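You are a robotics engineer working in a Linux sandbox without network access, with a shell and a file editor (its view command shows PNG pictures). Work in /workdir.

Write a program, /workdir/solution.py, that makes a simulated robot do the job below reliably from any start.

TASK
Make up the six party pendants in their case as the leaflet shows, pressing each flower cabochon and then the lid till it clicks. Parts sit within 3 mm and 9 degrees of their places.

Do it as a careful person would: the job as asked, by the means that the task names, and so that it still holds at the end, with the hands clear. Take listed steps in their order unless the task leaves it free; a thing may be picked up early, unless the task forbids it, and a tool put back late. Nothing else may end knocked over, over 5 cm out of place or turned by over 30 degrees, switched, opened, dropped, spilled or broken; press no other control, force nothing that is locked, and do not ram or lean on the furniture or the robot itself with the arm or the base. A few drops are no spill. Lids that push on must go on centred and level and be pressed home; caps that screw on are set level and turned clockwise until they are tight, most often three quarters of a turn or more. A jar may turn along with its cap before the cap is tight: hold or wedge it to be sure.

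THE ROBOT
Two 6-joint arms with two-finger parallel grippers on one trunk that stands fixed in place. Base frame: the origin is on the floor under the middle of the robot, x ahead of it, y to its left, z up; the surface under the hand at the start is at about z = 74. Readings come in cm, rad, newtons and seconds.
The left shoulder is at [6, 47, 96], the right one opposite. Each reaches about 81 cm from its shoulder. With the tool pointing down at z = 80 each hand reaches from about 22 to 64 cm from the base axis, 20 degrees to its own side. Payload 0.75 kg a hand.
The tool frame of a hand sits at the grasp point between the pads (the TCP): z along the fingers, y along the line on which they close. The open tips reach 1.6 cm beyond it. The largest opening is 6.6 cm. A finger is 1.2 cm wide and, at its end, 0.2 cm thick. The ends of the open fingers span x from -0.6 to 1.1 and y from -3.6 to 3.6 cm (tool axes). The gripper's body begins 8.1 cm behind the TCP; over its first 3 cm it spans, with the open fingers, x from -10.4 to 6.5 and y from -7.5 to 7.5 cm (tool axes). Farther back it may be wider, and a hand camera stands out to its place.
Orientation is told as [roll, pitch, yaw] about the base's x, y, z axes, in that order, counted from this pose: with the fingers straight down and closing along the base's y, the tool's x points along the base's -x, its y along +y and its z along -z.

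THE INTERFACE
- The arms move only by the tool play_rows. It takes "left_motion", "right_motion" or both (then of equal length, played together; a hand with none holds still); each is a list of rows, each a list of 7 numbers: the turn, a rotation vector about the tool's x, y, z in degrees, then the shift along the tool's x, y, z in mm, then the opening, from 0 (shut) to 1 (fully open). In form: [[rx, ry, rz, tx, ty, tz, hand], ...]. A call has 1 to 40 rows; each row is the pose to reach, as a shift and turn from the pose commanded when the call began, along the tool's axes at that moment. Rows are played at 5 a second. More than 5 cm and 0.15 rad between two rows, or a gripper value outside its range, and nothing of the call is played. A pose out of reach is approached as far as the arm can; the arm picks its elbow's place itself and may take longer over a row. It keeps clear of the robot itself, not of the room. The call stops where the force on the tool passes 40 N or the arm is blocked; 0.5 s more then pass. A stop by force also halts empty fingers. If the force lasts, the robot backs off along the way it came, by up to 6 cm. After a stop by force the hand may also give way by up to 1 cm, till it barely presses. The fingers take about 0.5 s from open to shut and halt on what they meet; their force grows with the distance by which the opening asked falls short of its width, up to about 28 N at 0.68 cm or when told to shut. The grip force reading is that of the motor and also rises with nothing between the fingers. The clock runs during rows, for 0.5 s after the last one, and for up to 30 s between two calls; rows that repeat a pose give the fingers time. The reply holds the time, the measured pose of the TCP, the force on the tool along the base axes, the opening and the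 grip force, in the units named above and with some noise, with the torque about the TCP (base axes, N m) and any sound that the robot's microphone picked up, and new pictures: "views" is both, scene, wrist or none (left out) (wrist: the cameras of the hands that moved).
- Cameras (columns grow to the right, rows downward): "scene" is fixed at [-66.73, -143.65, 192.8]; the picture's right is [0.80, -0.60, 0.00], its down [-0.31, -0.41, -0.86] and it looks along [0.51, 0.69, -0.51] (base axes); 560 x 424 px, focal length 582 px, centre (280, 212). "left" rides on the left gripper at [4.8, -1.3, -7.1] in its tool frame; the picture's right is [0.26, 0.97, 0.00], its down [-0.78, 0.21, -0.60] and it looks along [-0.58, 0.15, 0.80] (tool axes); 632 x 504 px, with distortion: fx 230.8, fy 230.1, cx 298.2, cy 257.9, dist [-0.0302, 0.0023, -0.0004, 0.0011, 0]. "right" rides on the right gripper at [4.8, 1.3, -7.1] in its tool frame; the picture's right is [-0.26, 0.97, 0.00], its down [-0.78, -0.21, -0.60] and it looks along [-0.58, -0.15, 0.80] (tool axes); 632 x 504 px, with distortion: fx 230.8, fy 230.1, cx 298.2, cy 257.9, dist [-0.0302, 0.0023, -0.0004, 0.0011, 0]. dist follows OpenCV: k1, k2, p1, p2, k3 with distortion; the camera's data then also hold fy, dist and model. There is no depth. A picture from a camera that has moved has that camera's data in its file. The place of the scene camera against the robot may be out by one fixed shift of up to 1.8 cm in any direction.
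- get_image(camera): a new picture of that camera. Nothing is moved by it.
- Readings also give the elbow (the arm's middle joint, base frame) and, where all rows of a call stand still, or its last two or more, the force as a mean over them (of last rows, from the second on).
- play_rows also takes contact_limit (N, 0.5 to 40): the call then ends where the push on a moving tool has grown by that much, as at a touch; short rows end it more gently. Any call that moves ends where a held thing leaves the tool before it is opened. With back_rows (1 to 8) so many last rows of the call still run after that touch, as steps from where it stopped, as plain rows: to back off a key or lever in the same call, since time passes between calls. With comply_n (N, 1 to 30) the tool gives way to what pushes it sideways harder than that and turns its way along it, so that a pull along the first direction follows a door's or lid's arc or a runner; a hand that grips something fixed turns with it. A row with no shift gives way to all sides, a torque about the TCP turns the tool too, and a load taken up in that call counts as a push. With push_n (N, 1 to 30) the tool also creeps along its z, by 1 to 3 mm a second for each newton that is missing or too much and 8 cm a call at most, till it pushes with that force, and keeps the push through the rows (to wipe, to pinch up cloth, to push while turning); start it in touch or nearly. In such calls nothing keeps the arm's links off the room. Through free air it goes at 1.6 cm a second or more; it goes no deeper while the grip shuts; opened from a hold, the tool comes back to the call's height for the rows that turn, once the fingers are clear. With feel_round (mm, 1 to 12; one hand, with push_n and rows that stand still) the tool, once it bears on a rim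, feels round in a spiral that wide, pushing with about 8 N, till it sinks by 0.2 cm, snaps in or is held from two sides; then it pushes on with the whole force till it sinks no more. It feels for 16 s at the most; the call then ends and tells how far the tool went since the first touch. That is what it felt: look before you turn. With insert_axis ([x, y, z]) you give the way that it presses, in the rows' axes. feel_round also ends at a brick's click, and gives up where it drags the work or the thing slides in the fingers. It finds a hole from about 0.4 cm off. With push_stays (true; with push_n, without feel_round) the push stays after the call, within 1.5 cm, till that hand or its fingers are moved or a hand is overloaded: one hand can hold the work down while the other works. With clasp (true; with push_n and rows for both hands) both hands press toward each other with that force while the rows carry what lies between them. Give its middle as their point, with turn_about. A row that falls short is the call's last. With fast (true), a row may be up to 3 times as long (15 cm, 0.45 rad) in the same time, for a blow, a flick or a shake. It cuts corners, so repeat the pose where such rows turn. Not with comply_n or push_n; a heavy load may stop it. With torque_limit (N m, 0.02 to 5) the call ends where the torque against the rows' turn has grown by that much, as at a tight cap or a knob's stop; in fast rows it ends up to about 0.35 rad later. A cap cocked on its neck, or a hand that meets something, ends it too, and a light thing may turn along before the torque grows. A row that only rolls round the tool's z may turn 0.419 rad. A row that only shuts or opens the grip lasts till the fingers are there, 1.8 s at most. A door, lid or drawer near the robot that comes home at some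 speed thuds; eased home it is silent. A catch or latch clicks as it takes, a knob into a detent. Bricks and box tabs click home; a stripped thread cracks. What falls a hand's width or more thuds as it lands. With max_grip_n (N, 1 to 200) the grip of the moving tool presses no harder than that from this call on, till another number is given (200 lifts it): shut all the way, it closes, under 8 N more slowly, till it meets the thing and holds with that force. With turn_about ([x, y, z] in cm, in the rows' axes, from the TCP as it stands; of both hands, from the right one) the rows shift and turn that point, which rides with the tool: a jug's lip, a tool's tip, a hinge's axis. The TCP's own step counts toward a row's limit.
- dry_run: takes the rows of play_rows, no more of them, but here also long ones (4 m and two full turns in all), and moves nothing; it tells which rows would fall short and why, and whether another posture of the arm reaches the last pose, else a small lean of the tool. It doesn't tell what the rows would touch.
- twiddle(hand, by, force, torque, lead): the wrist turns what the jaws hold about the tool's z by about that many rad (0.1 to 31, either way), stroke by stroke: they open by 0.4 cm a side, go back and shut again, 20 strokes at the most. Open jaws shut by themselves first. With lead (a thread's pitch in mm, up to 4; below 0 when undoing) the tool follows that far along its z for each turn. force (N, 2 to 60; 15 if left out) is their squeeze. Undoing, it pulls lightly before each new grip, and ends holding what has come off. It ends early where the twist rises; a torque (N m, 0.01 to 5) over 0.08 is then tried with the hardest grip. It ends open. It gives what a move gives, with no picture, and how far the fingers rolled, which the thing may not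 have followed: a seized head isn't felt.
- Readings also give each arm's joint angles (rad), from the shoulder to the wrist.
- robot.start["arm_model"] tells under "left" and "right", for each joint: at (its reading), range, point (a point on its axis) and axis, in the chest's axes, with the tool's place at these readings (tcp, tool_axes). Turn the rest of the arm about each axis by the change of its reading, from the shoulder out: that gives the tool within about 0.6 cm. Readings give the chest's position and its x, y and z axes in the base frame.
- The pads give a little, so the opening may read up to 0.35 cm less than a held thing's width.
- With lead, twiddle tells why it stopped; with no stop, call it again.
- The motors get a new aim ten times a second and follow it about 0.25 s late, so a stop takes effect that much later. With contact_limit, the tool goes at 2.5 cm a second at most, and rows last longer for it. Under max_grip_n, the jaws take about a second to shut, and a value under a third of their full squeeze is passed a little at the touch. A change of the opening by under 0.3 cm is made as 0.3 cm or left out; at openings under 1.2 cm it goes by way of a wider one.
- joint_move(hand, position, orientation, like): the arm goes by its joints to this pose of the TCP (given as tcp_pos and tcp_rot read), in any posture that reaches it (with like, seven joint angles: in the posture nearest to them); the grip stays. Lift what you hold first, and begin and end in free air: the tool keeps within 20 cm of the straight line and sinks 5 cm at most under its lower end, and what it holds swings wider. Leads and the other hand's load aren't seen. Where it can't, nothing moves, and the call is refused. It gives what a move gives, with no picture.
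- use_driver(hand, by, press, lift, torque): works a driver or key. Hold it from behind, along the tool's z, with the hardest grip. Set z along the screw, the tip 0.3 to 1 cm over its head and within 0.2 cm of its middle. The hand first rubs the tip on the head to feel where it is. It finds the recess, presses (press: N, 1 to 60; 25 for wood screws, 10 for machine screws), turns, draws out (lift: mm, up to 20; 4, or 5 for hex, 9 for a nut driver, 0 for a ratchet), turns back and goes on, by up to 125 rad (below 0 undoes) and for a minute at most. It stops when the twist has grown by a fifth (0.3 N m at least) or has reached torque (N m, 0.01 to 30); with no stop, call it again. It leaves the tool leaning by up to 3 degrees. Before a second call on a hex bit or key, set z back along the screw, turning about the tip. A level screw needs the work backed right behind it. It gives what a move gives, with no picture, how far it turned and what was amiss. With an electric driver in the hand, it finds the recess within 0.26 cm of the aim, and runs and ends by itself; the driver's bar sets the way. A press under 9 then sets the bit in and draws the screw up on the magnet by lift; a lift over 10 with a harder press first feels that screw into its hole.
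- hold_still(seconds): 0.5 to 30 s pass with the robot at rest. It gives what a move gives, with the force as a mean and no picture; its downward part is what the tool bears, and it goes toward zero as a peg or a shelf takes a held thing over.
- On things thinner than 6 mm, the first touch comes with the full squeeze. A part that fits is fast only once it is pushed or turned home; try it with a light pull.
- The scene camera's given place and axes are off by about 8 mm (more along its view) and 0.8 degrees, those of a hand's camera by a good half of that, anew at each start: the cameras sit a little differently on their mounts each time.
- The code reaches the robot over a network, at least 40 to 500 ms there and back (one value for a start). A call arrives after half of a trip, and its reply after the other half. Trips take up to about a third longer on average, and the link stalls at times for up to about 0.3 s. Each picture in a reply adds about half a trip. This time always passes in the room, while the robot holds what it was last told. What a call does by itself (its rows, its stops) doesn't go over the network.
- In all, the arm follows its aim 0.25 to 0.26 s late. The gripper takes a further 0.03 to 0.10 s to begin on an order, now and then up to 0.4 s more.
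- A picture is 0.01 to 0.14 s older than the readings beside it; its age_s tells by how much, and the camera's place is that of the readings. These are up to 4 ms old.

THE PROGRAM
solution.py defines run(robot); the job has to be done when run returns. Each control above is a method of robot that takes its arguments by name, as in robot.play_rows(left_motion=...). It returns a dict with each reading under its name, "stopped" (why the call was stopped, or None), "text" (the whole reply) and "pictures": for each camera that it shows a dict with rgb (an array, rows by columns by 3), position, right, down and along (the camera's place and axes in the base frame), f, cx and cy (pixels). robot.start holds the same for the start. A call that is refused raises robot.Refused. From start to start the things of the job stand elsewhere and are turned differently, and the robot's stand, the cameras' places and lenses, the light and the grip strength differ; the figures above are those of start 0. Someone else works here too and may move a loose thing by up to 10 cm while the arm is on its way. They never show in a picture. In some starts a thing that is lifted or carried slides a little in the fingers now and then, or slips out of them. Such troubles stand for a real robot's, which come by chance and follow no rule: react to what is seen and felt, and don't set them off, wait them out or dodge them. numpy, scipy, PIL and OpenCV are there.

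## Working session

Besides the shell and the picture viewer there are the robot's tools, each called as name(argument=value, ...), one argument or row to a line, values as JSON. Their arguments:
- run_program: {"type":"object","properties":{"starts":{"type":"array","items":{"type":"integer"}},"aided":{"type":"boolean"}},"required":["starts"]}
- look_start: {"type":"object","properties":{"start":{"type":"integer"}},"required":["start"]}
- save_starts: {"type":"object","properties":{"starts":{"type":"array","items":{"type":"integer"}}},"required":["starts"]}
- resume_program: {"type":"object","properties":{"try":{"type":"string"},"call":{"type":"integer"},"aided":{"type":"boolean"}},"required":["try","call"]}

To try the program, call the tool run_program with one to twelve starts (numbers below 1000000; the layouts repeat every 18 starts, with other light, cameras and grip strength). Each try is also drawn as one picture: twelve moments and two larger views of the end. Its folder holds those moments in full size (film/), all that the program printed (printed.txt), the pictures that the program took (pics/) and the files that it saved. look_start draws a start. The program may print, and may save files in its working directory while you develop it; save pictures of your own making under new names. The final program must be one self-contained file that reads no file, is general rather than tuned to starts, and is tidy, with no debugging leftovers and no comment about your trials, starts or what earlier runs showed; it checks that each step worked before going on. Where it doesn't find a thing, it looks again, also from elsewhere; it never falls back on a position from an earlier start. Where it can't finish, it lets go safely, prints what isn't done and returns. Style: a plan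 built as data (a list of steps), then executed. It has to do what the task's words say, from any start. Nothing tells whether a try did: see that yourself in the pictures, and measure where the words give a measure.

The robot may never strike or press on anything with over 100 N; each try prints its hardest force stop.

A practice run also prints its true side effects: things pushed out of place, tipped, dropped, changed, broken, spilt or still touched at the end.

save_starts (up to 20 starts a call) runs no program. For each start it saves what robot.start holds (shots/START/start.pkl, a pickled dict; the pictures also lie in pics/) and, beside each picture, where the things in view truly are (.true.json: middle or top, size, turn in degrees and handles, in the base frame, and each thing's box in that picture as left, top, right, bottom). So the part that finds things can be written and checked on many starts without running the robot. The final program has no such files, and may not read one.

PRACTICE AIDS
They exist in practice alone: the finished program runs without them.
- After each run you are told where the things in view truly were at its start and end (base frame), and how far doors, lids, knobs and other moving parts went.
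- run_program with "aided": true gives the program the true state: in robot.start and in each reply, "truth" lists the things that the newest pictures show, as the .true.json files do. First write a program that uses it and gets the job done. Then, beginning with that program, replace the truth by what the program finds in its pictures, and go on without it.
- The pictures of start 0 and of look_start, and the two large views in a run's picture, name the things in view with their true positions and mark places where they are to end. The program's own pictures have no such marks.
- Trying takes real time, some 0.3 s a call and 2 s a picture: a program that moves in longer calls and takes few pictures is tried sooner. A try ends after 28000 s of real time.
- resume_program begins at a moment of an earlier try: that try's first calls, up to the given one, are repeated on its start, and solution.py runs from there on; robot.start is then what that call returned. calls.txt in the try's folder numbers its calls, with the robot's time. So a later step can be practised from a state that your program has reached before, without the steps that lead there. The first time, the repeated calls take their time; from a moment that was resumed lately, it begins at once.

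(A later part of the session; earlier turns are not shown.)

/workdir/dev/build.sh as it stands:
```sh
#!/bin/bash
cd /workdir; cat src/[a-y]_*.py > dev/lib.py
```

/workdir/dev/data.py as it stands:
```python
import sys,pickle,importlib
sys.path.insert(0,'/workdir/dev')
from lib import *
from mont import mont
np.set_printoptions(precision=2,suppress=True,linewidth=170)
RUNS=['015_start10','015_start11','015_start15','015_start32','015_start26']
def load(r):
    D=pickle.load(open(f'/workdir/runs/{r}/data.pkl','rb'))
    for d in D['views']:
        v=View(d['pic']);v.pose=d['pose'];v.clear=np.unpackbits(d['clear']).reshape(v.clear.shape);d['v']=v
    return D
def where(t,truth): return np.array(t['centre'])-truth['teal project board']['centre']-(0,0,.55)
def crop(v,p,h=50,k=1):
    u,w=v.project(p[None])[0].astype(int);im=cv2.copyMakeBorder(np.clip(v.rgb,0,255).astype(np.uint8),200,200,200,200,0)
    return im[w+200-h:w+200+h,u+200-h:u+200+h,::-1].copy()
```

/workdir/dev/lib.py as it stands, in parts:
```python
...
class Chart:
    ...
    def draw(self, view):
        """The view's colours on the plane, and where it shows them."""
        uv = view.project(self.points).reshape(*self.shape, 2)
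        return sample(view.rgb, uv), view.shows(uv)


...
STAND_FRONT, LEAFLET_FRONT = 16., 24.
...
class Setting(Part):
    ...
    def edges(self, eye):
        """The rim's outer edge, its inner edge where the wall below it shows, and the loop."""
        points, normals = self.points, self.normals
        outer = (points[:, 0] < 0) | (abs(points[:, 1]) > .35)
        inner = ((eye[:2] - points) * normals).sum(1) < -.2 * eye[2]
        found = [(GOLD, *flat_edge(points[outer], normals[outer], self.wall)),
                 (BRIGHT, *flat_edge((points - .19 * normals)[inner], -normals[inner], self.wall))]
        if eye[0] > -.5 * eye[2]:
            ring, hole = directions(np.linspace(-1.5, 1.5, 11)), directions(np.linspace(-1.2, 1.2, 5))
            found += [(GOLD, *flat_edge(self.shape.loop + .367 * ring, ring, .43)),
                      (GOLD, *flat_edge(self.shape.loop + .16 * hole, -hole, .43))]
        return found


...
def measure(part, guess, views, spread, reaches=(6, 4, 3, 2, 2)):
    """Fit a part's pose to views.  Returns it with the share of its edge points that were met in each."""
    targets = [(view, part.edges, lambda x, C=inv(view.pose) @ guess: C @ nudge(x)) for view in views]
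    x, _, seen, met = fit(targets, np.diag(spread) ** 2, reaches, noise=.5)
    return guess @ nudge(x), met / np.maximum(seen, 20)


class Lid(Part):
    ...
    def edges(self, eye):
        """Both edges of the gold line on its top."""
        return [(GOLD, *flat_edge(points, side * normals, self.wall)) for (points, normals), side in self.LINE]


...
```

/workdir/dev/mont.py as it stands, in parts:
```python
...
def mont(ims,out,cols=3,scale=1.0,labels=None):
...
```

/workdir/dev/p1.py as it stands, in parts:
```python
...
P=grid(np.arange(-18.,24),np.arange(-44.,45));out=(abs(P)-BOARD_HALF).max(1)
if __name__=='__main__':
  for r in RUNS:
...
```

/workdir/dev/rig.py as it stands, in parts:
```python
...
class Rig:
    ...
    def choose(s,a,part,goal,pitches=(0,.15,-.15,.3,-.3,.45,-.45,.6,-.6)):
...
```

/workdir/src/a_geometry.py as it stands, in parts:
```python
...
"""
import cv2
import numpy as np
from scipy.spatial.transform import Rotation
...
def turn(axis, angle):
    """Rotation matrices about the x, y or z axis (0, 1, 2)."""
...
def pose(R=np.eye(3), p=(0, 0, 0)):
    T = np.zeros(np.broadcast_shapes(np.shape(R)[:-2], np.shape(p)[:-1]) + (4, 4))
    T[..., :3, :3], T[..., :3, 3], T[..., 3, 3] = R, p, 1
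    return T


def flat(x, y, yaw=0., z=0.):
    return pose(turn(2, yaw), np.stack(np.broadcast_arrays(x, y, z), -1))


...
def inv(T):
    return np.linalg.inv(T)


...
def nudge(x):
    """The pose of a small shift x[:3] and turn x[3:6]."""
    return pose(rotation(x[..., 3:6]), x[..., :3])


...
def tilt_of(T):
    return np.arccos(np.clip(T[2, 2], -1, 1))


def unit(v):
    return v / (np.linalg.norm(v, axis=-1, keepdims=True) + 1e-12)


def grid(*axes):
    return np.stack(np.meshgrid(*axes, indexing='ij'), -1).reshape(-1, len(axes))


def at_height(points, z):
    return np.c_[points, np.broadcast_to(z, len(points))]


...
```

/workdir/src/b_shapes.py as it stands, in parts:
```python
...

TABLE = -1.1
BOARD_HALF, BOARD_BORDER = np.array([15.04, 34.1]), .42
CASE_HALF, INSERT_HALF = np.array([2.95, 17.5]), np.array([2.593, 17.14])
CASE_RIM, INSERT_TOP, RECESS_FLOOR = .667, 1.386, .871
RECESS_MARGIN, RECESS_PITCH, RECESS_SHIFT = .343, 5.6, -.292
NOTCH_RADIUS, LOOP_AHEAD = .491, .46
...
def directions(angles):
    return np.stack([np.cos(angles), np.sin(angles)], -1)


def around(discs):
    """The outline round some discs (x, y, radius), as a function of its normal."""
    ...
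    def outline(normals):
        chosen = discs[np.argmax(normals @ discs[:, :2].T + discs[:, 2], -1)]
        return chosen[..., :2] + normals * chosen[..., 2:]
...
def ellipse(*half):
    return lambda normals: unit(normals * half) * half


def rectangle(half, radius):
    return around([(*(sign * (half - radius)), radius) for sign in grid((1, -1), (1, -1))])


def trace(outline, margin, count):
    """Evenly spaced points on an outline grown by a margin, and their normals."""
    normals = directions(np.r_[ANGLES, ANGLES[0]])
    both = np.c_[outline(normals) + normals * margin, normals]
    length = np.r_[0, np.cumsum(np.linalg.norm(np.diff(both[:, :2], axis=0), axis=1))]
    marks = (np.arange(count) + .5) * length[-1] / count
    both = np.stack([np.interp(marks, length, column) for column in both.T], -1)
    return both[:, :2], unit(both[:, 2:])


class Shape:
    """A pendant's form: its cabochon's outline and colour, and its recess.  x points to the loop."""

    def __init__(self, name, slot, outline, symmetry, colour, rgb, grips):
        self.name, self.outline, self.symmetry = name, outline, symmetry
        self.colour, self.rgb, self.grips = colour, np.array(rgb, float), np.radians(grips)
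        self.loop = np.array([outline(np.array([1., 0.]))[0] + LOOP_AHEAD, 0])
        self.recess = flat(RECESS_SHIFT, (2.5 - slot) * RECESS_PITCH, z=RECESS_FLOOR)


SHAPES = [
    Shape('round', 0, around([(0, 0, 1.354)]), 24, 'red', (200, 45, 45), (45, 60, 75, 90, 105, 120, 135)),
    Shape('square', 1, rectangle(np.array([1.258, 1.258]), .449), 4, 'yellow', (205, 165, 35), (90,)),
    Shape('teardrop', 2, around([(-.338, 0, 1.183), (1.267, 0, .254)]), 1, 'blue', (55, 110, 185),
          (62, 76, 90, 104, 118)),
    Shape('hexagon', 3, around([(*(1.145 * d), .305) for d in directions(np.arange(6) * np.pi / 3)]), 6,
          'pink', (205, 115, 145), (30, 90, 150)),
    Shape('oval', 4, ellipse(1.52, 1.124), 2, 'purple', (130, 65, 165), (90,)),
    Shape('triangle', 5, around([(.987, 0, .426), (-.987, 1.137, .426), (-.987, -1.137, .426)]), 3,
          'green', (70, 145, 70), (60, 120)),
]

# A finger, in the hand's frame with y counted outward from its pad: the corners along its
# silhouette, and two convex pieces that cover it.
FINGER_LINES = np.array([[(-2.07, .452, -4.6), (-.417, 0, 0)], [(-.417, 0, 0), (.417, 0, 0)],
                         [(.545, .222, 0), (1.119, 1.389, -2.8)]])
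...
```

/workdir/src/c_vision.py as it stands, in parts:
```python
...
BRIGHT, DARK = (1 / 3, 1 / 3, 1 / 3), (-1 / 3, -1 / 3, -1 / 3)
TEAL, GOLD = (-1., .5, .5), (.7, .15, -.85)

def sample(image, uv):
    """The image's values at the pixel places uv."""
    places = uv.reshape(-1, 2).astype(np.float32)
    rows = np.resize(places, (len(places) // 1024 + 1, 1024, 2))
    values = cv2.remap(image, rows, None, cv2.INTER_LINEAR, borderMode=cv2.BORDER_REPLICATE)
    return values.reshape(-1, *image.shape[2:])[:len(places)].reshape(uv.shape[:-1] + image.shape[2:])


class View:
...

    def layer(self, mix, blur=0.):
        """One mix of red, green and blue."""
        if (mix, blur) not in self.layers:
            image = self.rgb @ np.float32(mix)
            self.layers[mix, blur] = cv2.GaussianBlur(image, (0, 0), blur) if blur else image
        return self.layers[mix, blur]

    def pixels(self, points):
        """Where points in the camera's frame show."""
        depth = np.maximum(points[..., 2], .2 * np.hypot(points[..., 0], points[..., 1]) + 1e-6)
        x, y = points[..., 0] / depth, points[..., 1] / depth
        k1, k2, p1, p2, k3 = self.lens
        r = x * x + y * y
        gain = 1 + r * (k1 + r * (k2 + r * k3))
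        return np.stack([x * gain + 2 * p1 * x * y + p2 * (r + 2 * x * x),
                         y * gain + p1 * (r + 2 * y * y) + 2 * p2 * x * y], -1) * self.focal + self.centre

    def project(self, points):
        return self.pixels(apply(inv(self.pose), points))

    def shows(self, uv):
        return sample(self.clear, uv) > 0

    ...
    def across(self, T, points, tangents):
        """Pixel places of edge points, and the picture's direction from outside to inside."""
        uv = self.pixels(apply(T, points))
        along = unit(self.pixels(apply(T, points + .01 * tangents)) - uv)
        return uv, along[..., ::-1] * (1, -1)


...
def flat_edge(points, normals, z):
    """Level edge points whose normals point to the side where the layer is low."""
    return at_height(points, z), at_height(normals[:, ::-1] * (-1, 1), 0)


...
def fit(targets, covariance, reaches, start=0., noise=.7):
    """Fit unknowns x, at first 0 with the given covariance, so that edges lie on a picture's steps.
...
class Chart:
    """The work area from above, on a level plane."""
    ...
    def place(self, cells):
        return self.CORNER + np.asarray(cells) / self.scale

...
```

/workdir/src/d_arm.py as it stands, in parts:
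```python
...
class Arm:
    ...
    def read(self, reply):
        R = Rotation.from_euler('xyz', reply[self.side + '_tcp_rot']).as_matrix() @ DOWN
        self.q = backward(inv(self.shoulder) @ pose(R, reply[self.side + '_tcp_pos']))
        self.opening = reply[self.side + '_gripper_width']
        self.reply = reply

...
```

```bash
cd /workdir; python3 - <<'E'
p='src/b_shapes.py';s=open(p).read()
a=s.index("class Shape:");b=s.index("# A finger")
s=s[:a]+'''class Shape:
    """A pendant's form: its cabochon's outline and colour, and its recess.  x points to the loop."""

    def __init__(self, name, slot, outline, symmetry, colour, rgb):
        self.name, self.outline, self.symmetry = name, outline, symmetry
        self.colour, self.rgb = colour, np.array(rgb, float)
        ends = outline(directions(np.array([0, np.pi])))[:, 0]
        self.loop = np.array([ends[0] + LOOP_AHEAD, 0])
        self.recess = flat(RECESS_SHIFT - ends.mean(), (2.5 - slot) * RECESS_PITCH, z=RECESS_FLOOR)


def polygon(corners, radius, rounding):
    return around([(*(radius * d), rounding) for d in directions(np.arange(corners) * 2 * np.pi / corners)])


SHAPES = [
    Shape('round', 0, around([(0, 0, 1.354)]), 24, 'red', (200, 45, 45)),
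    Shape('square', 1, rectangle(np.array([1.258, 1.258]), .449), 4, 'yellow', (205, 165, 35)),
    Shape('teardrop', 2, around([(-.338, 0, 1.183), (1.267, 0, .254)]), 1, 'blue', (55, 110, 185)),
    Shape('hexagon', 3, polygon(6, 1.145, .305), 6, 'pink', (205, 115, 145)),
    Shape('oval', 4, ellipse(1.52, 1.124), 2, 'purple', (130, 65, 165)),
    Shape('triangle', 5, polygon(3, 1.315, .426), 3, 'green', (70, 145, 70)),
]

'''+s[b:]
s=s.replace("def trace(outline",'''def beyond(points, half):
    """How far points lie outside a rectangle about the origin."""
    return (abs(points[..., :2]) - half).max(-1)


def trace(outline''')
open(p,'w').write(s)

p='src/c_vision.py';s=open(p).read()
s=s.replace('''

def sample(image''','''
BOARD_CHROMA = np.array([-.38, .045])
SURFACE_POINTS = grid(np.arange(-18., 24), np.arange(-44., 45))


def chroma(rgb):
    """Red and blue against green, whatever the brightness."""
    level = np.log(rgb + 8)
    return level[..., ::2] - level[..., 1:2]


def sample(image''',1)
s=s.replace('''    def layer(self, mix, blur=0.):
        """One mix of red, green and blue."""
        if (mix, blur) not in self.layers:
            image = self.rgb @ np.float32(mix)
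''','''    @cached_property
    def colours(self):
        """Each pixel's hue, and how much it stands out from the board and the table, from 0 to 1."""
        on_board = beyond(SURFACE_POINTS, BOARD_HALF) < 0
        uv = self.project(at_height(SURFACE_POINTS, np.where(on_board, 0, TABLE)))
        casts = (chroma(sample(self.rgb, uv)) - on_board[:, None] * BOARD_CHROMA)[self.shows(uv)]
        c = chroma(self.rgb) - (np.median(casts, 0) if len(casts) else 0)
        teal = np.clip(c @ BOARD_CHROMA / (BOARD_CHROMA @ BOARD_CHROMA), 0, 1.5)
        apart = np.linalg.norm(c - teal[..., None] * BOARD_CHROMA, axis=-1)
        return np.float32(np.arctan2(c[..., 1], c[..., 0])), np.float32(np.clip(apart / .22 - .2, 0, 1))

    def layer(self, mix, blur=0.):
        """A mix of red, green and blue, or how much of a hue (its angle and breadth) there is."""
        if (mix, blur) not in self.layers:
            if blur:
                image = self.layer(mix)
            elif len(mix) == 2:
                hue, vivid = self.colours
                image = 40 * vivid * np.exp((np.cos(hue - np.float32(mix[0])) - 1) / np.float32(mix[1]) ** 2)
            else:
                image = self.rgb @ np.float32(mix)
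''')
open(p,'w').write(s)
p='src/a_geometry.py';s=open(p).read()
s=s.replace("import cv2\n","from functools import cached_property\n\nimport cv2\n")
open(p,'w').write(s)
E
cat > src/e_parts.py <<'E'
# ---------------------------------------------------------------- settings, cabochons and the lid

class Part:
    """A loose part: an upright prism.  Its frame sits under the middle of its outline."""
    margin = wall = grip_height = 0.

    def __init__(self, name, outline, symmetry):
        self.name, self.outline, self.pose = name, outline, None
        self.turns = flat(0, 0, np.arange(symmetry) * 2 * np.pi / symmetry)
        self.points, self.normals = trace(outline, self.margin, 60)
        self.body = np.vstack([at_height(self.points[::2], z) for z in (0, self.wall)])

    def silhouette(self, eyes):
        """The foot's and the shoulder's edges, and for each eye the way round in which they bound the part."""
        wall = np.sign(eyes[..., :2] @ self.normals.T - (self.points * self.normals).sum(1))
        top, bottom = np.sign(eyes[..., 2:] - self.wall), np.sign(-eyes[..., 2:])
        edges = flat_edge(np.tile(self.points, (2, 1)), np.tile(self.normals, (2, 1)),
                          np.repeat([0, self.wall], len(self.points)))
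        return *edges, np.concatenate([wall - bottom, top - wall], -1) / 2


class Setting(Part):
    margin, wall, grip_height = .25, .83, .33
    hue = (-1.3, .45)
    RING, HOLE = directions(np.linspace(-1.5, 1.5, 11)), directions(np.linspace(-1.2, 1.2, 5))

    def __init__(self, shape):
        super().__init__(shape.name + ' setting', shape.outline, 1)
        self.shape = shape
        self.loop = flat_edge(shape.loop + .367 * self.RING, self.RING, .43)
        self.body = np.vstack([self.body, self.loop[0]])

    def silhouette(self, eyes):
        points, tangents, ways = super().silhouette(eyes)
        ways = ways * ((points[:, 0] < 0) | (abs(points[:, 1]) > .35))
        shown = np.repeat(self.shows_loop(eyes)[..., None], len(self.RING), -1)
        return np.vstack([points, self.loop[0]]), np.vstack([tangents, self.loop[1]]), np.concatenate([ways, shown], -1)

    @staticmethod
    def shows_loop(eyes):
        return eyes[..., 0] > -.5 * eyes[..., 2]

    def edges(self, eye):
        """The rim's outer edge, its inner edge where the wall below it shows, and the loop."""
        points, normals = self.points, self.normals
        outer = (points[:, 0] < 0) | (abs(points[:, 1]) > .35)
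        inner = ((eye[:2] - points) * normals).sum(1) < -.2 * eye[2]
        found = [(GOLD, *flat_edge(points[outer], normals[outer], self.wall)),
                 (BRIGHT, *flat_edge((points - .19 * normals)[inner], -normals[inner], self.wall))]
        if self.shows_loop(eye):
            found += [(GOLD, *self.loop), (GOLD, *flat_edge(self.shape.loop + .16 * self.HOLE, -self.HOLE, .43))]
        return found


class Cabochon(Part):
    margin, wall, grip_height = -.014, .86, .38

    def __init__(self, shape):
        super().__init__(shape.colour + ' cabochon', shape.outline, shape.symmetry)
        self.shape = shape
        self.mix = tuple(1.2 * unit(shape.rgb - shape.rgb.mean()))
        self.hue = (np.arctan2(*chroma(shape.rgb)[::-1]), .25)

    def edges(self, eye):
        points, tangents, ways = self.silhouette(eye)
        return [(self.mix, points[ways != 0], (tangents * ways[:, None])[ways != 0])]


class Lid(Part):
    wall, grip_height = 2.26, .9
    LINE = [(trace(rectangle(np.array([2.66, 17.205]) + .107 * side, .01), 0, 160), side) for side in (1, -1)]

    def __init__(self):
        super().__init__('lid', rectangle(CASE_HALF, .2), 2)

    def edges(self, eye):
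        """Both edges of the gold line on its top."""
        return [(GOLD, *flat_edge(points, side * normals, self.wall)) for (points, normals), side in self.LINE]


def measure(part, guess, views, spread, reaches=(6, 4, 3, 2, 2)):
    """Fit a part's pose to views.  Returns it with the share of its edge points that were met in each."""
    targets = [(view, part.edges, lambda x, C=inv(view.pose) @ guess: C @ nudge(x)) for view in views]
    x, _, seen, met = fit(targets, np.diag(spread) ** 2, reaches, noise=.5)
    return guess @ nudge(x), met / np.maximum(seen, 20)


# ---------------------------------------------------------------- finding and telling the small parts

DISC = at_height(np.vstack([r * directions(np.arange(n) * 2 * np.pi / n) for r, n in ((.4, 4), (.75, 8), (1.1, 12))]), 0)


def find_spots(views):
    """The places where the views show small colourful things, the clearest first."""
    chart = Chart(.3, 4)
    total, weights = np.zeros((2, *chart.shape))
    for view in views:
        uv, sight = view.project(chart.points), view.pose[:3, 3] - chart.points
        weight = (view.shows(uv) * unit(sight)[:, 2] ** 6 * (chart.points[:, 0] > TABLE_EDGE)).reshape(chart.shape)
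        total, weights = total + weight * sample(view.colours[1], uv).reshape(chart.shape), weights + weight
    vivid = np.float32(total / (weights + .02))
    vivid = cv2.morphologyEx(vivid, cv2.MORPH_OPEN, cv2.getStructuringElement(cv2.MORPH_ELLIPSE, (5, 5)))
    score = cv2.GaussianBlur(vivid, (0, 0), .6 * chart.scale)
    cells = np.argwhere((score == cv2.dilate(score, np.ones((15, 15)))) & (score > .22))
    return chart.place(cells[np.argsort(-score[tuple(cells.T)])]), np.sort(score[tuple(cells.T)])[::-1]


def outline_score(part, poses, views, width):
    """For many poses: how well the part's silhouette bounds its hue in the views, from 0 to 1."""
    total, count = np.zeros((2, len(poses)))
    for view in views:
        seen = inv(view.pose) @ poses
        points, tangents, ways = part.silhouette(inv(seen)[:, :3, 3])
        uv, normal = view.across(seen, points, tangents)
        image = view.layer(part.hue, .5 * width)
        rise = sample(image, uv + width * normal) - sample(image, uv - width * normal)
        ways = ways * view.shows(uv)
        total, count = total + (rise * ways).sum(1) / 40, count + np.maximum(abs(ways).sum(1), 45)
    return total / count


def resting_poses(part, point, ground, random, count=1500):
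    """Ways in which a part may rest near a point: flat, leaning on the board's edge, or on its side."""
    places = point + .3 * random.normal(size=(count, 2))
    outward = np.arctan2(*(np.sign(point) * np.exp((abs(point) - BOARD_HALF) / .7))[::-1])
    kind = random.choice(3, count, p=(.3, .55, .15) if abs(beyond(point, BOARD_HALF)) < 2.8 else (.8, 0, .2))
    tilt = np.choose(kind, [0, random.uniform(.2, .95, count), np.pi / 2])
    way = outward + np.where(kind == 1, .35 * random.normal(size=count), random.uniform(0, 2 * np.pi, count))
    R = turn(2, way) @ turn(1, tilt) @ turn(2, random.uniform(0, 2 * np.pi, count))
    heights = np.where(kind == 1, TABLE, ground(places)) - (R[:, 2] @ part.body.T).min(1)
    return pose(R, np.c_[places - R[:, :2, 2] * part.wall / 2, heights]), kind == 0


def search(part, point, ground, views):
    """The pose near a point that suits the views best, and its score."""
    random = np.random.default_rng(0)
    poses, level = resting_poses(part, point, ground, random)
    spread = np.array([.15, .15, .1, .12, .12, .15])
    for width, kept in ((5, 30), (4, 15), (3, 8), (2, 4), (2, 2), (2, 1)):
        scores = outline_score(part, poses, views, width) + .02 * level
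        best = np.argsort(-scores)[:kept]
        winner = scores[best[0]], poses[best[0]], level[best[0]]
        parents = np.r_[best, random.choice(best, 400)]
        steps = random.normal(size=(len(parents), 6)) * spread
        steps[:kept] = 0
        steps[level[parents], 2:5] = 0
        steps[-100:, 5] += 2 * np.pi * random.integers(part.shape.symmetry, size=100) / part.shape.symmetry
        poses, level, spread = poses[parents] @ nudge(steps), level[parents], .7 * spread
    return winner


def recognise(parts, point, ground, views):
    """Which of the parts lies near a point, with its pose; or None."""
    places = point + grid(*[np.arange(-2, 2.1, .2)] * 2)
    discs = at_height(places, ground(places) + .6)[:, None] + DISC
    vivid = sum(sample(view.colours[1], view.project(discs)) for view in views).mean(1)
    middle = vivid > .9 * vivid.max()
    if not middle.any():
        return None
    point, disc = places[middle].mean(0), discs[middle].mean(0)
    found = [(*search(part, point, ground, views), part) for part in parts
             if max(sample(view.layer(part.hue), view.project(disc)).mean() for view in views) > 6]
    return sorted(found, key=lambda f: -f[0])
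E
sed -i 's/^TABLE = -1.1/TABLE, TABLE_EDGE = -1.1, -19.3/' src/b_shapes.py; dev/build.sh
cat > dev/p2.py <<'E'
from data import *
import time
parts=[k(s) for k in(Setting,Cabochon) for s in SHAPES]
ground=lambda p:np.where(beyond(p,BOARD_HALF)<0,0,TABLE)
def nm(p): return p.name.replace(' setting',' pendant setting').replace(' cabochon',' flower cabochon')
def truepose(t,truth):
    return where(t,truth),(t['yaw']+90)
if __name__=='__main__':
  for r in RUNS:
    D=load(r);V=D['views'];t0=time.time()
    sv=[d for d in V if d['tag']=='survey'];T=sv[-1]['truth']
    sp,sc=find_spots([d['v'] for d in sv]);P=np.array([where(t,T)[:2] for n,t in T.items() if 'setting' in n or 'caboch' in n])
    dd=np.linalg.norm(sp[:,None]-P,axis=2);print(r,'%.1fs'%(time.time()-t0),'true',sc[dd.min(1)<1.5],'err',dd.min(0).max().round(1),'false',[(p,round(float(s),2)) for p,s in zip(sp[dd.min(1)>=1.5],sc[dd.min(1)>=1.5])])
    for part in parts:
        ds=[d for d in V if d['tag']==nm(part)];t=ds[-1]['truth'][nm(part)];p,yaw=truepose(t,D['truth']);t0=time.time()
        f=recognise(parts,p[:2]+(.5,-.4),ground,[d['v'] for d in ds])
        if not f: print('  ',part.name,'none');continue
        sco,T,lev,q=f[0];per=360/len(q.turns)
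        T2,m=measure(q,T,[d['v'] for d in ds],[.1,.1,.02,.005,.005,.06] if lev else [.1,.1,.15,.1,.1,.08],(4,3,2,2))
        ye=lambda T:(np.degrees(np.arctan2(T[1,0],T[0,0]))-yaw+per/2)%per-per/2
        print('  ','ok ' if q is part else 'BAD',part.name[:9].ljust(9),'%.2f'%sco,'next',f[1][3].name[:8]+' %.2f'%f[1][0] if len(f)>1 else '','tilt',t['tilt'],'%.0f %.0f'%(np.degrees(tilt_of(T)),np.degrees(tilt_of(T2))),'yaw %.0f %.0f'%(ye(T),ye(T2)),m,'%.1fs'%(time.time()-t0))
E
cd dev; python3 p2.py
```

```text
015_start10 0.2s true [0.97 0.94 0.84 0.75 0.7  0.65 0.54 0.48 0.45 0.25 0.23] err 9.2 false [(array([-18.5, -36. ]), 0.7)]
   ok  round set 0.47 next hexagon  0.40 tilt 0 0 0 yaw 6 -0 [0.52 0.98] 0.8s
   ok  square se 0.72 next round se 0.48 tilt 0 0 0 yaw -2 -0 [0.96 0.86] 0.8s
   BAD teardrop  0.33 next round se 0.31 tilt 0 46 43 yaw 4 3 [0.18 0.31] 0.8s
   BAD hexagon s 0.23 next triangle 0.20 tilt 0 42 45 yaw -61 -62 [0.24 0.25] 0.8s
   ok  oval sett 0.45 next teardrop 0.40 tilt 0 0 0 yaw -1 0 [0.54 0.95] 0.8s
   ok  triangle  0.34 next teardrop 0.31 tilt 0 0 0 yaw 1 0 [0.51 0.28] 0.8s
   ok  red caboc 0.78 next pink cab 0.32 tilt 0 0 0 yaw -7 -7 [0.62 1.  ] 0.3s
   ok  yellow ca 0.89 next teardrop 0.52 tilt 0 0 0 yaw -1 -0 [0.73 0.77] 0.9s
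   ok  blue cabo 0.67 next  tilt 0 0 0 yaw 0 -0 [0.77 1.  ] 0.2s
   ok  pink cabo 0.72 next purple c 0.29 tilt 43 48 45 yaw 18 16 [1.   0.97] 0.3s
   ok  purple ca 0.68 next yellow c 0.31 tilt 0 0 0 yaw 3 0 [0.82 0.72] 0.9s
   ok  green cab 0.75 next pink cab 0.22 tilt 34 35 36 yaw -10 -9 [0.87 0.9 ] 0.3s
015_start11 0.2s true [0.97 0.95 0.94 0.94 0.93 0.87 0.77 0.68 0.67 0.67 0.51] err 12.0 false [(array([-18.5 , -45.75]), 0.66)]
   BAD round set 0.29 next oval set 0.28 tilt 0 0 0 yaw 150 150 [0.   0.42] 0.7s
   ok  square se 0.70 next round se 0.58 tilt 32 35 32 yaw 8 7 [0.91 1.  ] 0.7s
   ok  teardrop  0.76 next oval set 0.57 tilt 21 17 19 yaw 1 1 [0.91 0.83] 0.8s
   ok  hexagon s 0.59 next round se 0.57 tilt 0 0 0 yaw 1 -0 [0.69 1.  ] 0.8s
   ok  oval sett 0.67 next teardrop 0.65 tilt 27 41 31 yaw 1 0 [0.56 0.58] 0.8s
   ok  triangle  0.71 next teardrop 0.53 tilt 21 25 22 yaw 2 2 [0.95 0.96] 0.8s
   ok  red caboc 0.67 next pink cab 0.31 tilt 0 0 0 yaw 5 5 [0.4  0.88] 0.2s
   ok  yellow ca 0.91 next oval set 0.39 tilt 0 0 0 yaw 0 0 [0.77 0.82] 0.9s
   ok  blue cabo 0.72 next  tilt 0 0 0 yaw -0 -0 [0.68 0.97] 0.1s
   ok  pink cabo 0.79 next purple c 0.33 tilt 0 0 0 yaw -1 0 [0.8 1. ] 0.2s
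   ok  purple ca 0.63 next yellow c 0.33 tilt 0 0 0 yaw -0 -1 [0.58 1.  ] 0.9s
   ok  green cab 0.63 next pink cab 0.33 tilt 0 0 0 yaw 0 0 [0.65 0.58] 0.2s
015_start15 0.2s true [0.97 0.93 0.84 0.79 0.75 0.59 0.56 0.53 0.5  0.5  0.4  0.35] err 0.8 false [(array([-18.5 , -45.75]), 0.68), (array([-18.5 , -12.25]), 0.24), (array([28.75, -7.25]), 0.22)]
   ok  round set 0.48 next hexagon  0.43 tilt 0 0 0 yaw -3 0 [0.47 1.  ] 0.8s
   ok  square se 0.54 next round se 0.40 tilt 0 0 0 yaw -2 0 [0.54 0.98] 0.8s
   ok  teardrop  0.36 next triangle 0.29 tilt 0 0 0 yaw -1 -0 [0.62 0.87] 0.8s
   ok  hexagon s 0.47 next round se 0.44 tilt 0 0 0 yaw 3 0 [0. 1.] 0.8s
   ok  oval sett 0.73 next teardrop 0.57 tilt 23 22 24 yaw -3 -5 [0.86 0.95] 0.8s
   ok  triangle  0.47 next teardrop 0.35 tilt 0 0 0 yaw -1 1 [0.48 0.97] 0.8s
   ok  red caboc 0.81 next pink cab 0.35 tilt 0 0 0 yaw 7 7 [0.67 1.  ] 0.2s
   ok  yellow ca 0.82 next oval set 0.45 tilt 0 0 0 yaw 0 0 [0.73 0.78] 0.9s
   ok  blue cabo 0.77 next  tilt 0 0 0 yaw 0 -1 [0.77 0.85] 0.1s
   ok  pink cabo 0.78 next purple c 0.27 tilt 53 56 55 yaw -12 -11 [0.98 0.87] 0.2s
   ok  purple ca 0.62 next yellow c 0.34 tilt 0 0 0 yaw 1 0 [0.63 1.  ] 0.9s
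   ok  green cab 0.66 next pink cab 0.30 tilt 0 0 0 yaw 0 0 [0.87 0.77] 0.2s
015_start32 0.2s true [0.96 0.95 0.93 0.84 0.75 0.74 0.62 0.53 0.5  0.4  0.25] err 14.8 false [(array([27.5 , -9.75]), 0.31)]
   ok  round set 0.45 next hexagon  0.39 tilt 0 0 0 yaw -3 0 [0.43 0.96] 0.8s
   ok  square se 0.70 next hexagon  0.51 tilt 18 17 18 yaw 1 1 [0.67 0.64] 0.8s
   BAD teardrop  0.27 next teardrop 0.26 tilt 0 86 85 yaw 167 169 [0.14 0.07] 0.8s
   ok  hexagon s 0.72 next round se 0.68 tilt 27 37 27 yaw 0 -2 [0.93 0.93] 0.8s
   ok  oval sett 0.52 next triangle 0.43 tilt 0 0 0 yaw -4 -0 [0.55 0.94] 0.8s
   ok  triangle  0.74 next teardrop 0.54 tilt 31 20 16 yaw -7 -6 [0.69 0.74] 0.8s
   ok  red caboc 0.78 next pink cab 0.31 tilt 0 0 0 yaw 7 7 [0.62 1.  ] 0.2s
   ok  yellow ca 0.88 next round se 0.40 tilt 0 0 0 yaw -0 -0 [0.98 1.  ] 0.9s
   ok  blue cabo 0.65 next  tilt 0 0 0 yaw 1 0 [0.57 0.6 ] 0.1s
   ok  pink cabo 0.56 next purple c 0.26 tilt 0 0 0 yaw -0 -0 [0.82 1.  ] 0.2s
   ok  purple ca 0.60 next yellow c 0.32 tilt 0 0 0 yaw 1 1 [1.   0.63] 0.9s
   ok  green cab 0.63 next triangle 0.21 tilt 90 87 89 yaw 32 30 [0.6  0.58] 0.8s
015_start26 0.2s true [0.97 0.95 0.95 0.9  0.84 0.79 0.74 0.73 0.64 0.45 0.44 0.28] err 0.8 false [(array([-18.5 , -45.75]), 0.67)]
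   ok  round set 0.72 next hexagon  0.65 tilt 22 27 23 yaw 161 162 [0.66 0.65] 0.8s
   ok  square se 0.42 next round se 0.34 tilt 0 0 0 yaw -2 0 [0.88 0.91] 0.8s
   ok  teardrop  0.53 next oval set 0.43 tilt 0 0 0 yaw 1 -0 [0.77 1.  ] 0.8s
   ok  hexagon s 0.51 next round se 0.50 tilt 0 0 0 yaw 2 -0 [0.9  0.88] 0.8s
   ok  oval sett 0.71 next round se 0.60 tilt 0 0 0 yaw -1 0 [1.   0.98] 0.8s
   ok  triangle  0.59 next teardrop 0.39 tilt 0 0 0 yaw -3 -0 [0.93 0.89] 0.8s
   ok  red caboc 0.82 next pink cab 0.33 tilt 0 0 0 yaw -3 -3 [0.65 1.  ] 0.2s
   ok  yellow ca 0.85 next teardrop 0.52 tilt 0 0 0 yaw -1 0 [0.73 0.77] 0.8s
   ok  blue cabo 0.77 next  tilt 0 0 0 yaw -2 -1 [0.42 0.68 0.62 0.62] 0.3s
   ok  pink cabo 0.72 next purple c 0.31 tilt 0 0 0 yaw 0 0 [0.98 0.83] 0.2s
   ok  purple ca 0.49 next yellow c 0.34 tilt 0 0 0 yaw 2 2 [0.53 0.73] 0.9s
   ok  green cab 0.76 next pink cab 0.29 tilt 0 0 0 yaw 0 -0 [0.72 0.8 ] 0.2s
```

```bash
cd /workdir/dev; cat > p3.py <<'E'
from p2 import *
ims=[];L=[]
for r,names in(('015_start10',['round','teardrop','hexagon','triangle']),('015_start32',['teardrop','blue','triangle']),('015_start11',['red','green','oval'])):
    D=load(r)
    for n in names:
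        part=[p for p in parts if p.name.startswith(n)][0];ds=[d for d in D['views'] if d['tag']==nm(part)];t=ds[-1]['truth'][nm(part)];p=where(t,D['truth'])
        for d in ds: ims.append(crop(d['v'],p,45));L.append(r[-2:]+n)
mont(ims,'../pics/a.png',10,1.7,L)
ims=[]
for r in RUNS[:2]+RUNS[3:4]:
    D=load(r);views=[d['v'] for d in D['views'] if d['tag']=='survey'];chart=Chart(.3,4)
    total, weights = np.zeros((2, *chart.shape));rgb=0
    for view in views:
        uv, sight = view.project(chart.points), view.pose[:3, 3] - chart.points
        weight = (view.shows(uv) * unit(sight)[:, 2] ** 6).reshape(chart.shape)
        total, weights = total + weight * sample(view.colours[1], uv).reshape(chart.shape), weights + weight;rgb=rgb+weight[...,None]*chart.draw(view)[0]
    ims+=[(rgb/(weights[...,None]+1e-9))[...,::-1].astype(np.uint8),np.dstack([255*total/(weights+.02)]*3).astype(np.uint8)]
mont(ims[::2]+ims[1::2],'../pics/b.png',3,1.25)
E
python3 p3.py
```

```text
(no output)
```

View /workdir/pics/a.png

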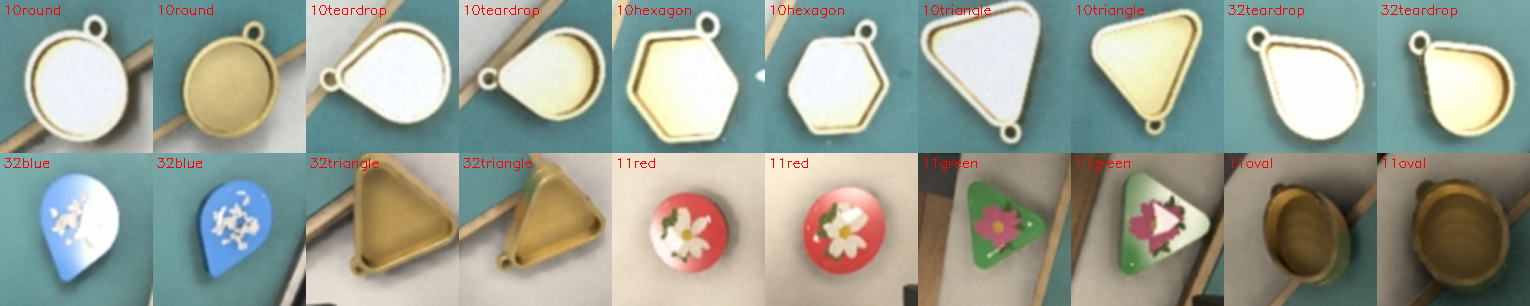

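View /workdir/pics/b.png

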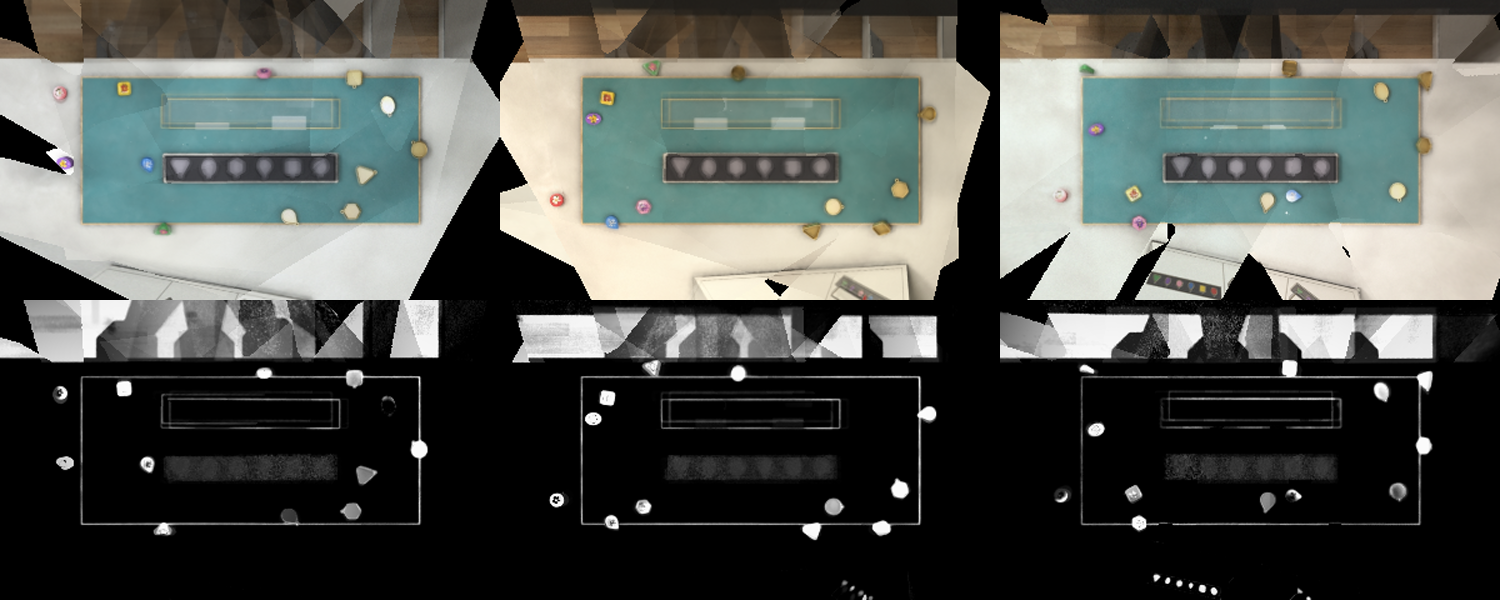

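```bash
cd /workdir; python3 - <<'E'
p='src/c_vision.py';s=open(p).read()
a=s.index("    @cached_property");b=s.index("    def pixels")
s=s[:a]+'''    @cached_property
    def colours(self):
        """Each pixel's hue, and from 0 to 1 how vivid and how pale it is beside the board's teal."""
        on_board = beyond(SURFACE_POINTS, BOARD_HALF) < 0
        uv = self.project(at_height(SURFACE_POINTS, np.where(on_board, 0, TABLE)))
        casts = (chroma(sample(self.rgb, uv)) - on_board[:, None] * BOARD_CHROMA)[self.shows(uv)]
        c = chroma(self.rgb) - (np.median(casts, 0) if len(casts) else 0)
        teal = np.clip(c @ BOARD_CHROMA / (BOARD_CHROMA @ BOARD_CHROMA), 0, 1.5)
        vivid = np.clip((np.linalg.norm(c - teal[..., None] * BOARD_CHROMA, axis=-1) - .08) / .17, 0, 1)
        return np.float32([np.arctan2(c[..., 1], c[..., 0]), vivid, (1 - vivid) * np.clip(1.2 - 1.6 * teal, 0, 1)])

    def layer(self, mix, blur=0.):
        """A mix of red, green and blue, or how much of a tint there is."""
        if (mix, blur) not in self.layers:
            if blur:
                image = cv2.GaussianBlur(self.layer(mix), (0, 0), blur)
            elif isinstance(mix, Tint):
                hue, vivid, pale = self.colours
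                image = np.float32(vivid * np.exp((np.cos(hue - mix.hue) - 1) / mix.breadth ** 2) + mix.glare * pale)
            else:
                image = self.rgb @ np.float32(mix)
            self.layers[mix, blur] = image
        return self.layers[mix, blur]

'''+s[b:]
s=s.replace("BOARD_CHROMA = np","Tint = namedtuple('Tint', 'hue breadth glare')\nBOARD_CHROMA = np",1)
open(p,'w').write(s)
p='src/a_geometry.py';s=open(p).read()
s=s.replace("from functools","from collections import namedtuple\nfrom functools")
open(p,'w').write(s)
p='src/e_parts.py';s=open(p).read()
s=s.replace("hue = (-1.3, .45)","tint = Tint(-1.3, .45, 0)").replace("self.hue = (np.arctan2(*chroma(shape.rgb)[::-1]), .25)","self.tint = Tint(np.arctan2(*chroma(shape.rgb)[::-1]), .25, 0)")
a=s.index("def find_spots");b=s.index("def resting_poses")
s=s[:a]+'''def find_spots(views, ground):
    """The places where the views show small things that stand out, the clearest first."""
    chart = Chart(.3, 4)
    points, margin = chart.points, beyond(chart.points, BOARD_HALF)
    bare = np.all([ground(points[:, :2] + step) == 0 for step in grid((-2.2, 2.2), (-2.2, 2.2))], 0) | (abs(margin + 1.5) < 1)
    total, weights = np.zeros((2, len(points)))
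    for view in views:
        uv, sight = view.project(points), unit(points - view.pose[:3, 3])
        foot = points + sight * (TABLE - .3) / sight[:, 2:]
        useful = view.shows(uv) & (foot[:, 0] > TABLE_EDGE) & ((margin < -.7) | (beyond(foot, BOARD_HALF) > .3) & (margin > .2))
        weight = useful * sight[:, 2] ** 6 * (1.15 + sight[:, 2])
        _, vivid, pale = view.colours
        total, weights = total + weight * (sample(vivid, uv) + bare * sample(pale, uv)), weights + weight
    share, known = (cv2.GaussianBlur((part / (weights + .003)).reshape(chart.shape), (0, 0), .6 * chart.scale)
                    for part in (total, weights))
    score = share / np.maximum(known, .6) * (points[:, 0] < LEAFLET_FRONT - 1).reshape(chart.shape)
    cells = np.argwhere((score == cv2.dilate(score, np.ones((15, 15)))) & (score > .22))
    return chart.place(cells[np.argsort(-score[tuple(cells.T)])]), np.sort(score[tuple(cells.T)])[::-1]


def outline_score(part, poses, views, width):
    """For many poses: how well the part's silhouette bounds its colour or its glare in the views, from 0 to 1."""
    total, count = np.zeros((2, len(poses)))
    for view in views:
        seen = inv(view.pose) @ poses
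        points, tangents, ways = part.silhouette(inv(seen)[:, :3, 3])
        uv, normal = view.across(seen, points, tangents)
        images = np.dstack([view.layer(part.tint._replace(glare=glare), .5 * width) for glare in (0, .9)])
        rise = sample(images, uv + width * normal) - sample(images, uv - width * normal)
        ways = ways * view.shows(uv)
        total, count = total + (rise * ways[..., None]).max(-1).sum(1), count + np.maximum(abs(ways).sum(1), 45)
    return total / count


'''+s[b:]
s=s.replace("vivid = sum(sample(view.colours[1], view.project(discs)) for view in views).mean(1)","vivid = sum(sample(view.colours[1], view.project(discs)) + (beyond(discs, BOARD_HALF) < -.5) * sample(view.colours[2], view.project(discs)) for view in views).mean(1)")
s=s.replace("view.layer(part.hue), view.project(disc)).mean() for view in views) > 6]","view.layer(part.tint), view.project(disc)).mean() for view in views) > .1]")
open(p,'w').write(s)
E
sed -i 's/TABLE_EDGE = -1.1, -19.3/TABLE_EDGE = -1.1, -18.7/' src/b_shapes.py; dev/build.sh; cd dev
python3 - <<'E'
s=open('p2.py').read()
s=s.replace("find_spots([d['v'] for d in sv])","find_spots([d['v'] for d in sv],lambda p:np.where((beyond(p-(3.5,0),CASE_HALF)<0)|(beyond(p-where(T['clear pendant case lid'],T)[:2],CASE_HALF+.5)<0),1,ground(p)))")
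s=s.replace("        print('  ','ok '","        if q is not part or (len(f)>1 and f[1][0]>sco-.06) or abs(ye(T2))>10 or abs(t['tilt']-np.degrees(tilt_of(T2)))>6 or sco<.55: print('  ','ok '")
open('p2.py','w').write(s)
E
python3 p2.py
```

```text
015_start10 0.4s true [0.99 0.98 0.98 0.98 0.97 0.96 0.95 0.89 0.85 0.83 0.83 0.63] err 0.9 false []
   ok  round set 0.59 next hexagon  0.53 tilt 0 0 0 yaw 0 -0 [0.52 0.98] 1.2s
   BAD teardrop  0.53 next teardrop 0.53 tilt 0 38 28 yaw -35 -34 [0.28 0.4 ] 1.2s
   ok  pink cabo 0.73 next purple c 0.34 tilt 43 48 45 yaw 18 16 [0.97 0.97] 0.5s
015_start11 0.4s true [0.99 0.97 0.97 0.96 0.96 0.96 0.95 0.94 0.94 0.86 0.79 0.64] err 1.0 false []
   ok  round set 0.30 next teardrop 0.29 tilt 0 0 0 yaw -8 -6 [0.   0.68] 1.1s
   ok  hexagon s 0.75 next round se 0.70 tilt 0 0 0 yaw -0 -0 [0.73 1.  ] 1.1s
   ok  oval sett 0.68 next teardrop 0.65 tilt 27 40 31 yaw 2 2 [0.58 0.54] 1.1s
015_start15 0.4s true [0.99 0.99 0.98 0.98 0.97 0.96 0.96 0.95 0.89 0.86 0.78 0.68] err 0.7 false []
   ok  round set 0.60 next hexagon  0.56 tilt 0 0 0 yaw 1 0 [0.47 1.  ] 1.1s
   ok  hexagon s 0.48 next round se 0.46 tilt 0 0 0 yaw 4 0 [0. 1.] 1.2s
015_start32 0.4s true [0.99 0.98 0.98 0.96 0.96 0.95 0.95 0.94 0.93 0.76 0.67 0.49] err 1.2 false []
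   ok  round set 0.68 next hexagon  0.65 tilt 0 0 0 yaw -4 0 [0.43 0.98] 1.2s
   ok  hexagon s 0.73 next round se 0.69 tilt 27 37 27 yaw -1 -2 [0.93 0.93] 1.1s
   ok  green cab 0.63 next triangle 0.40 tilt 90 93 91 yaw 52 -20 [0.6  0.58] 1.1s
015_start26 0.3s true [0.99 0.99 0.99 0.98 0.98 0.98 0.97 0.96 0.93 0.93 0.86 0.63] err 0.7 false []
```

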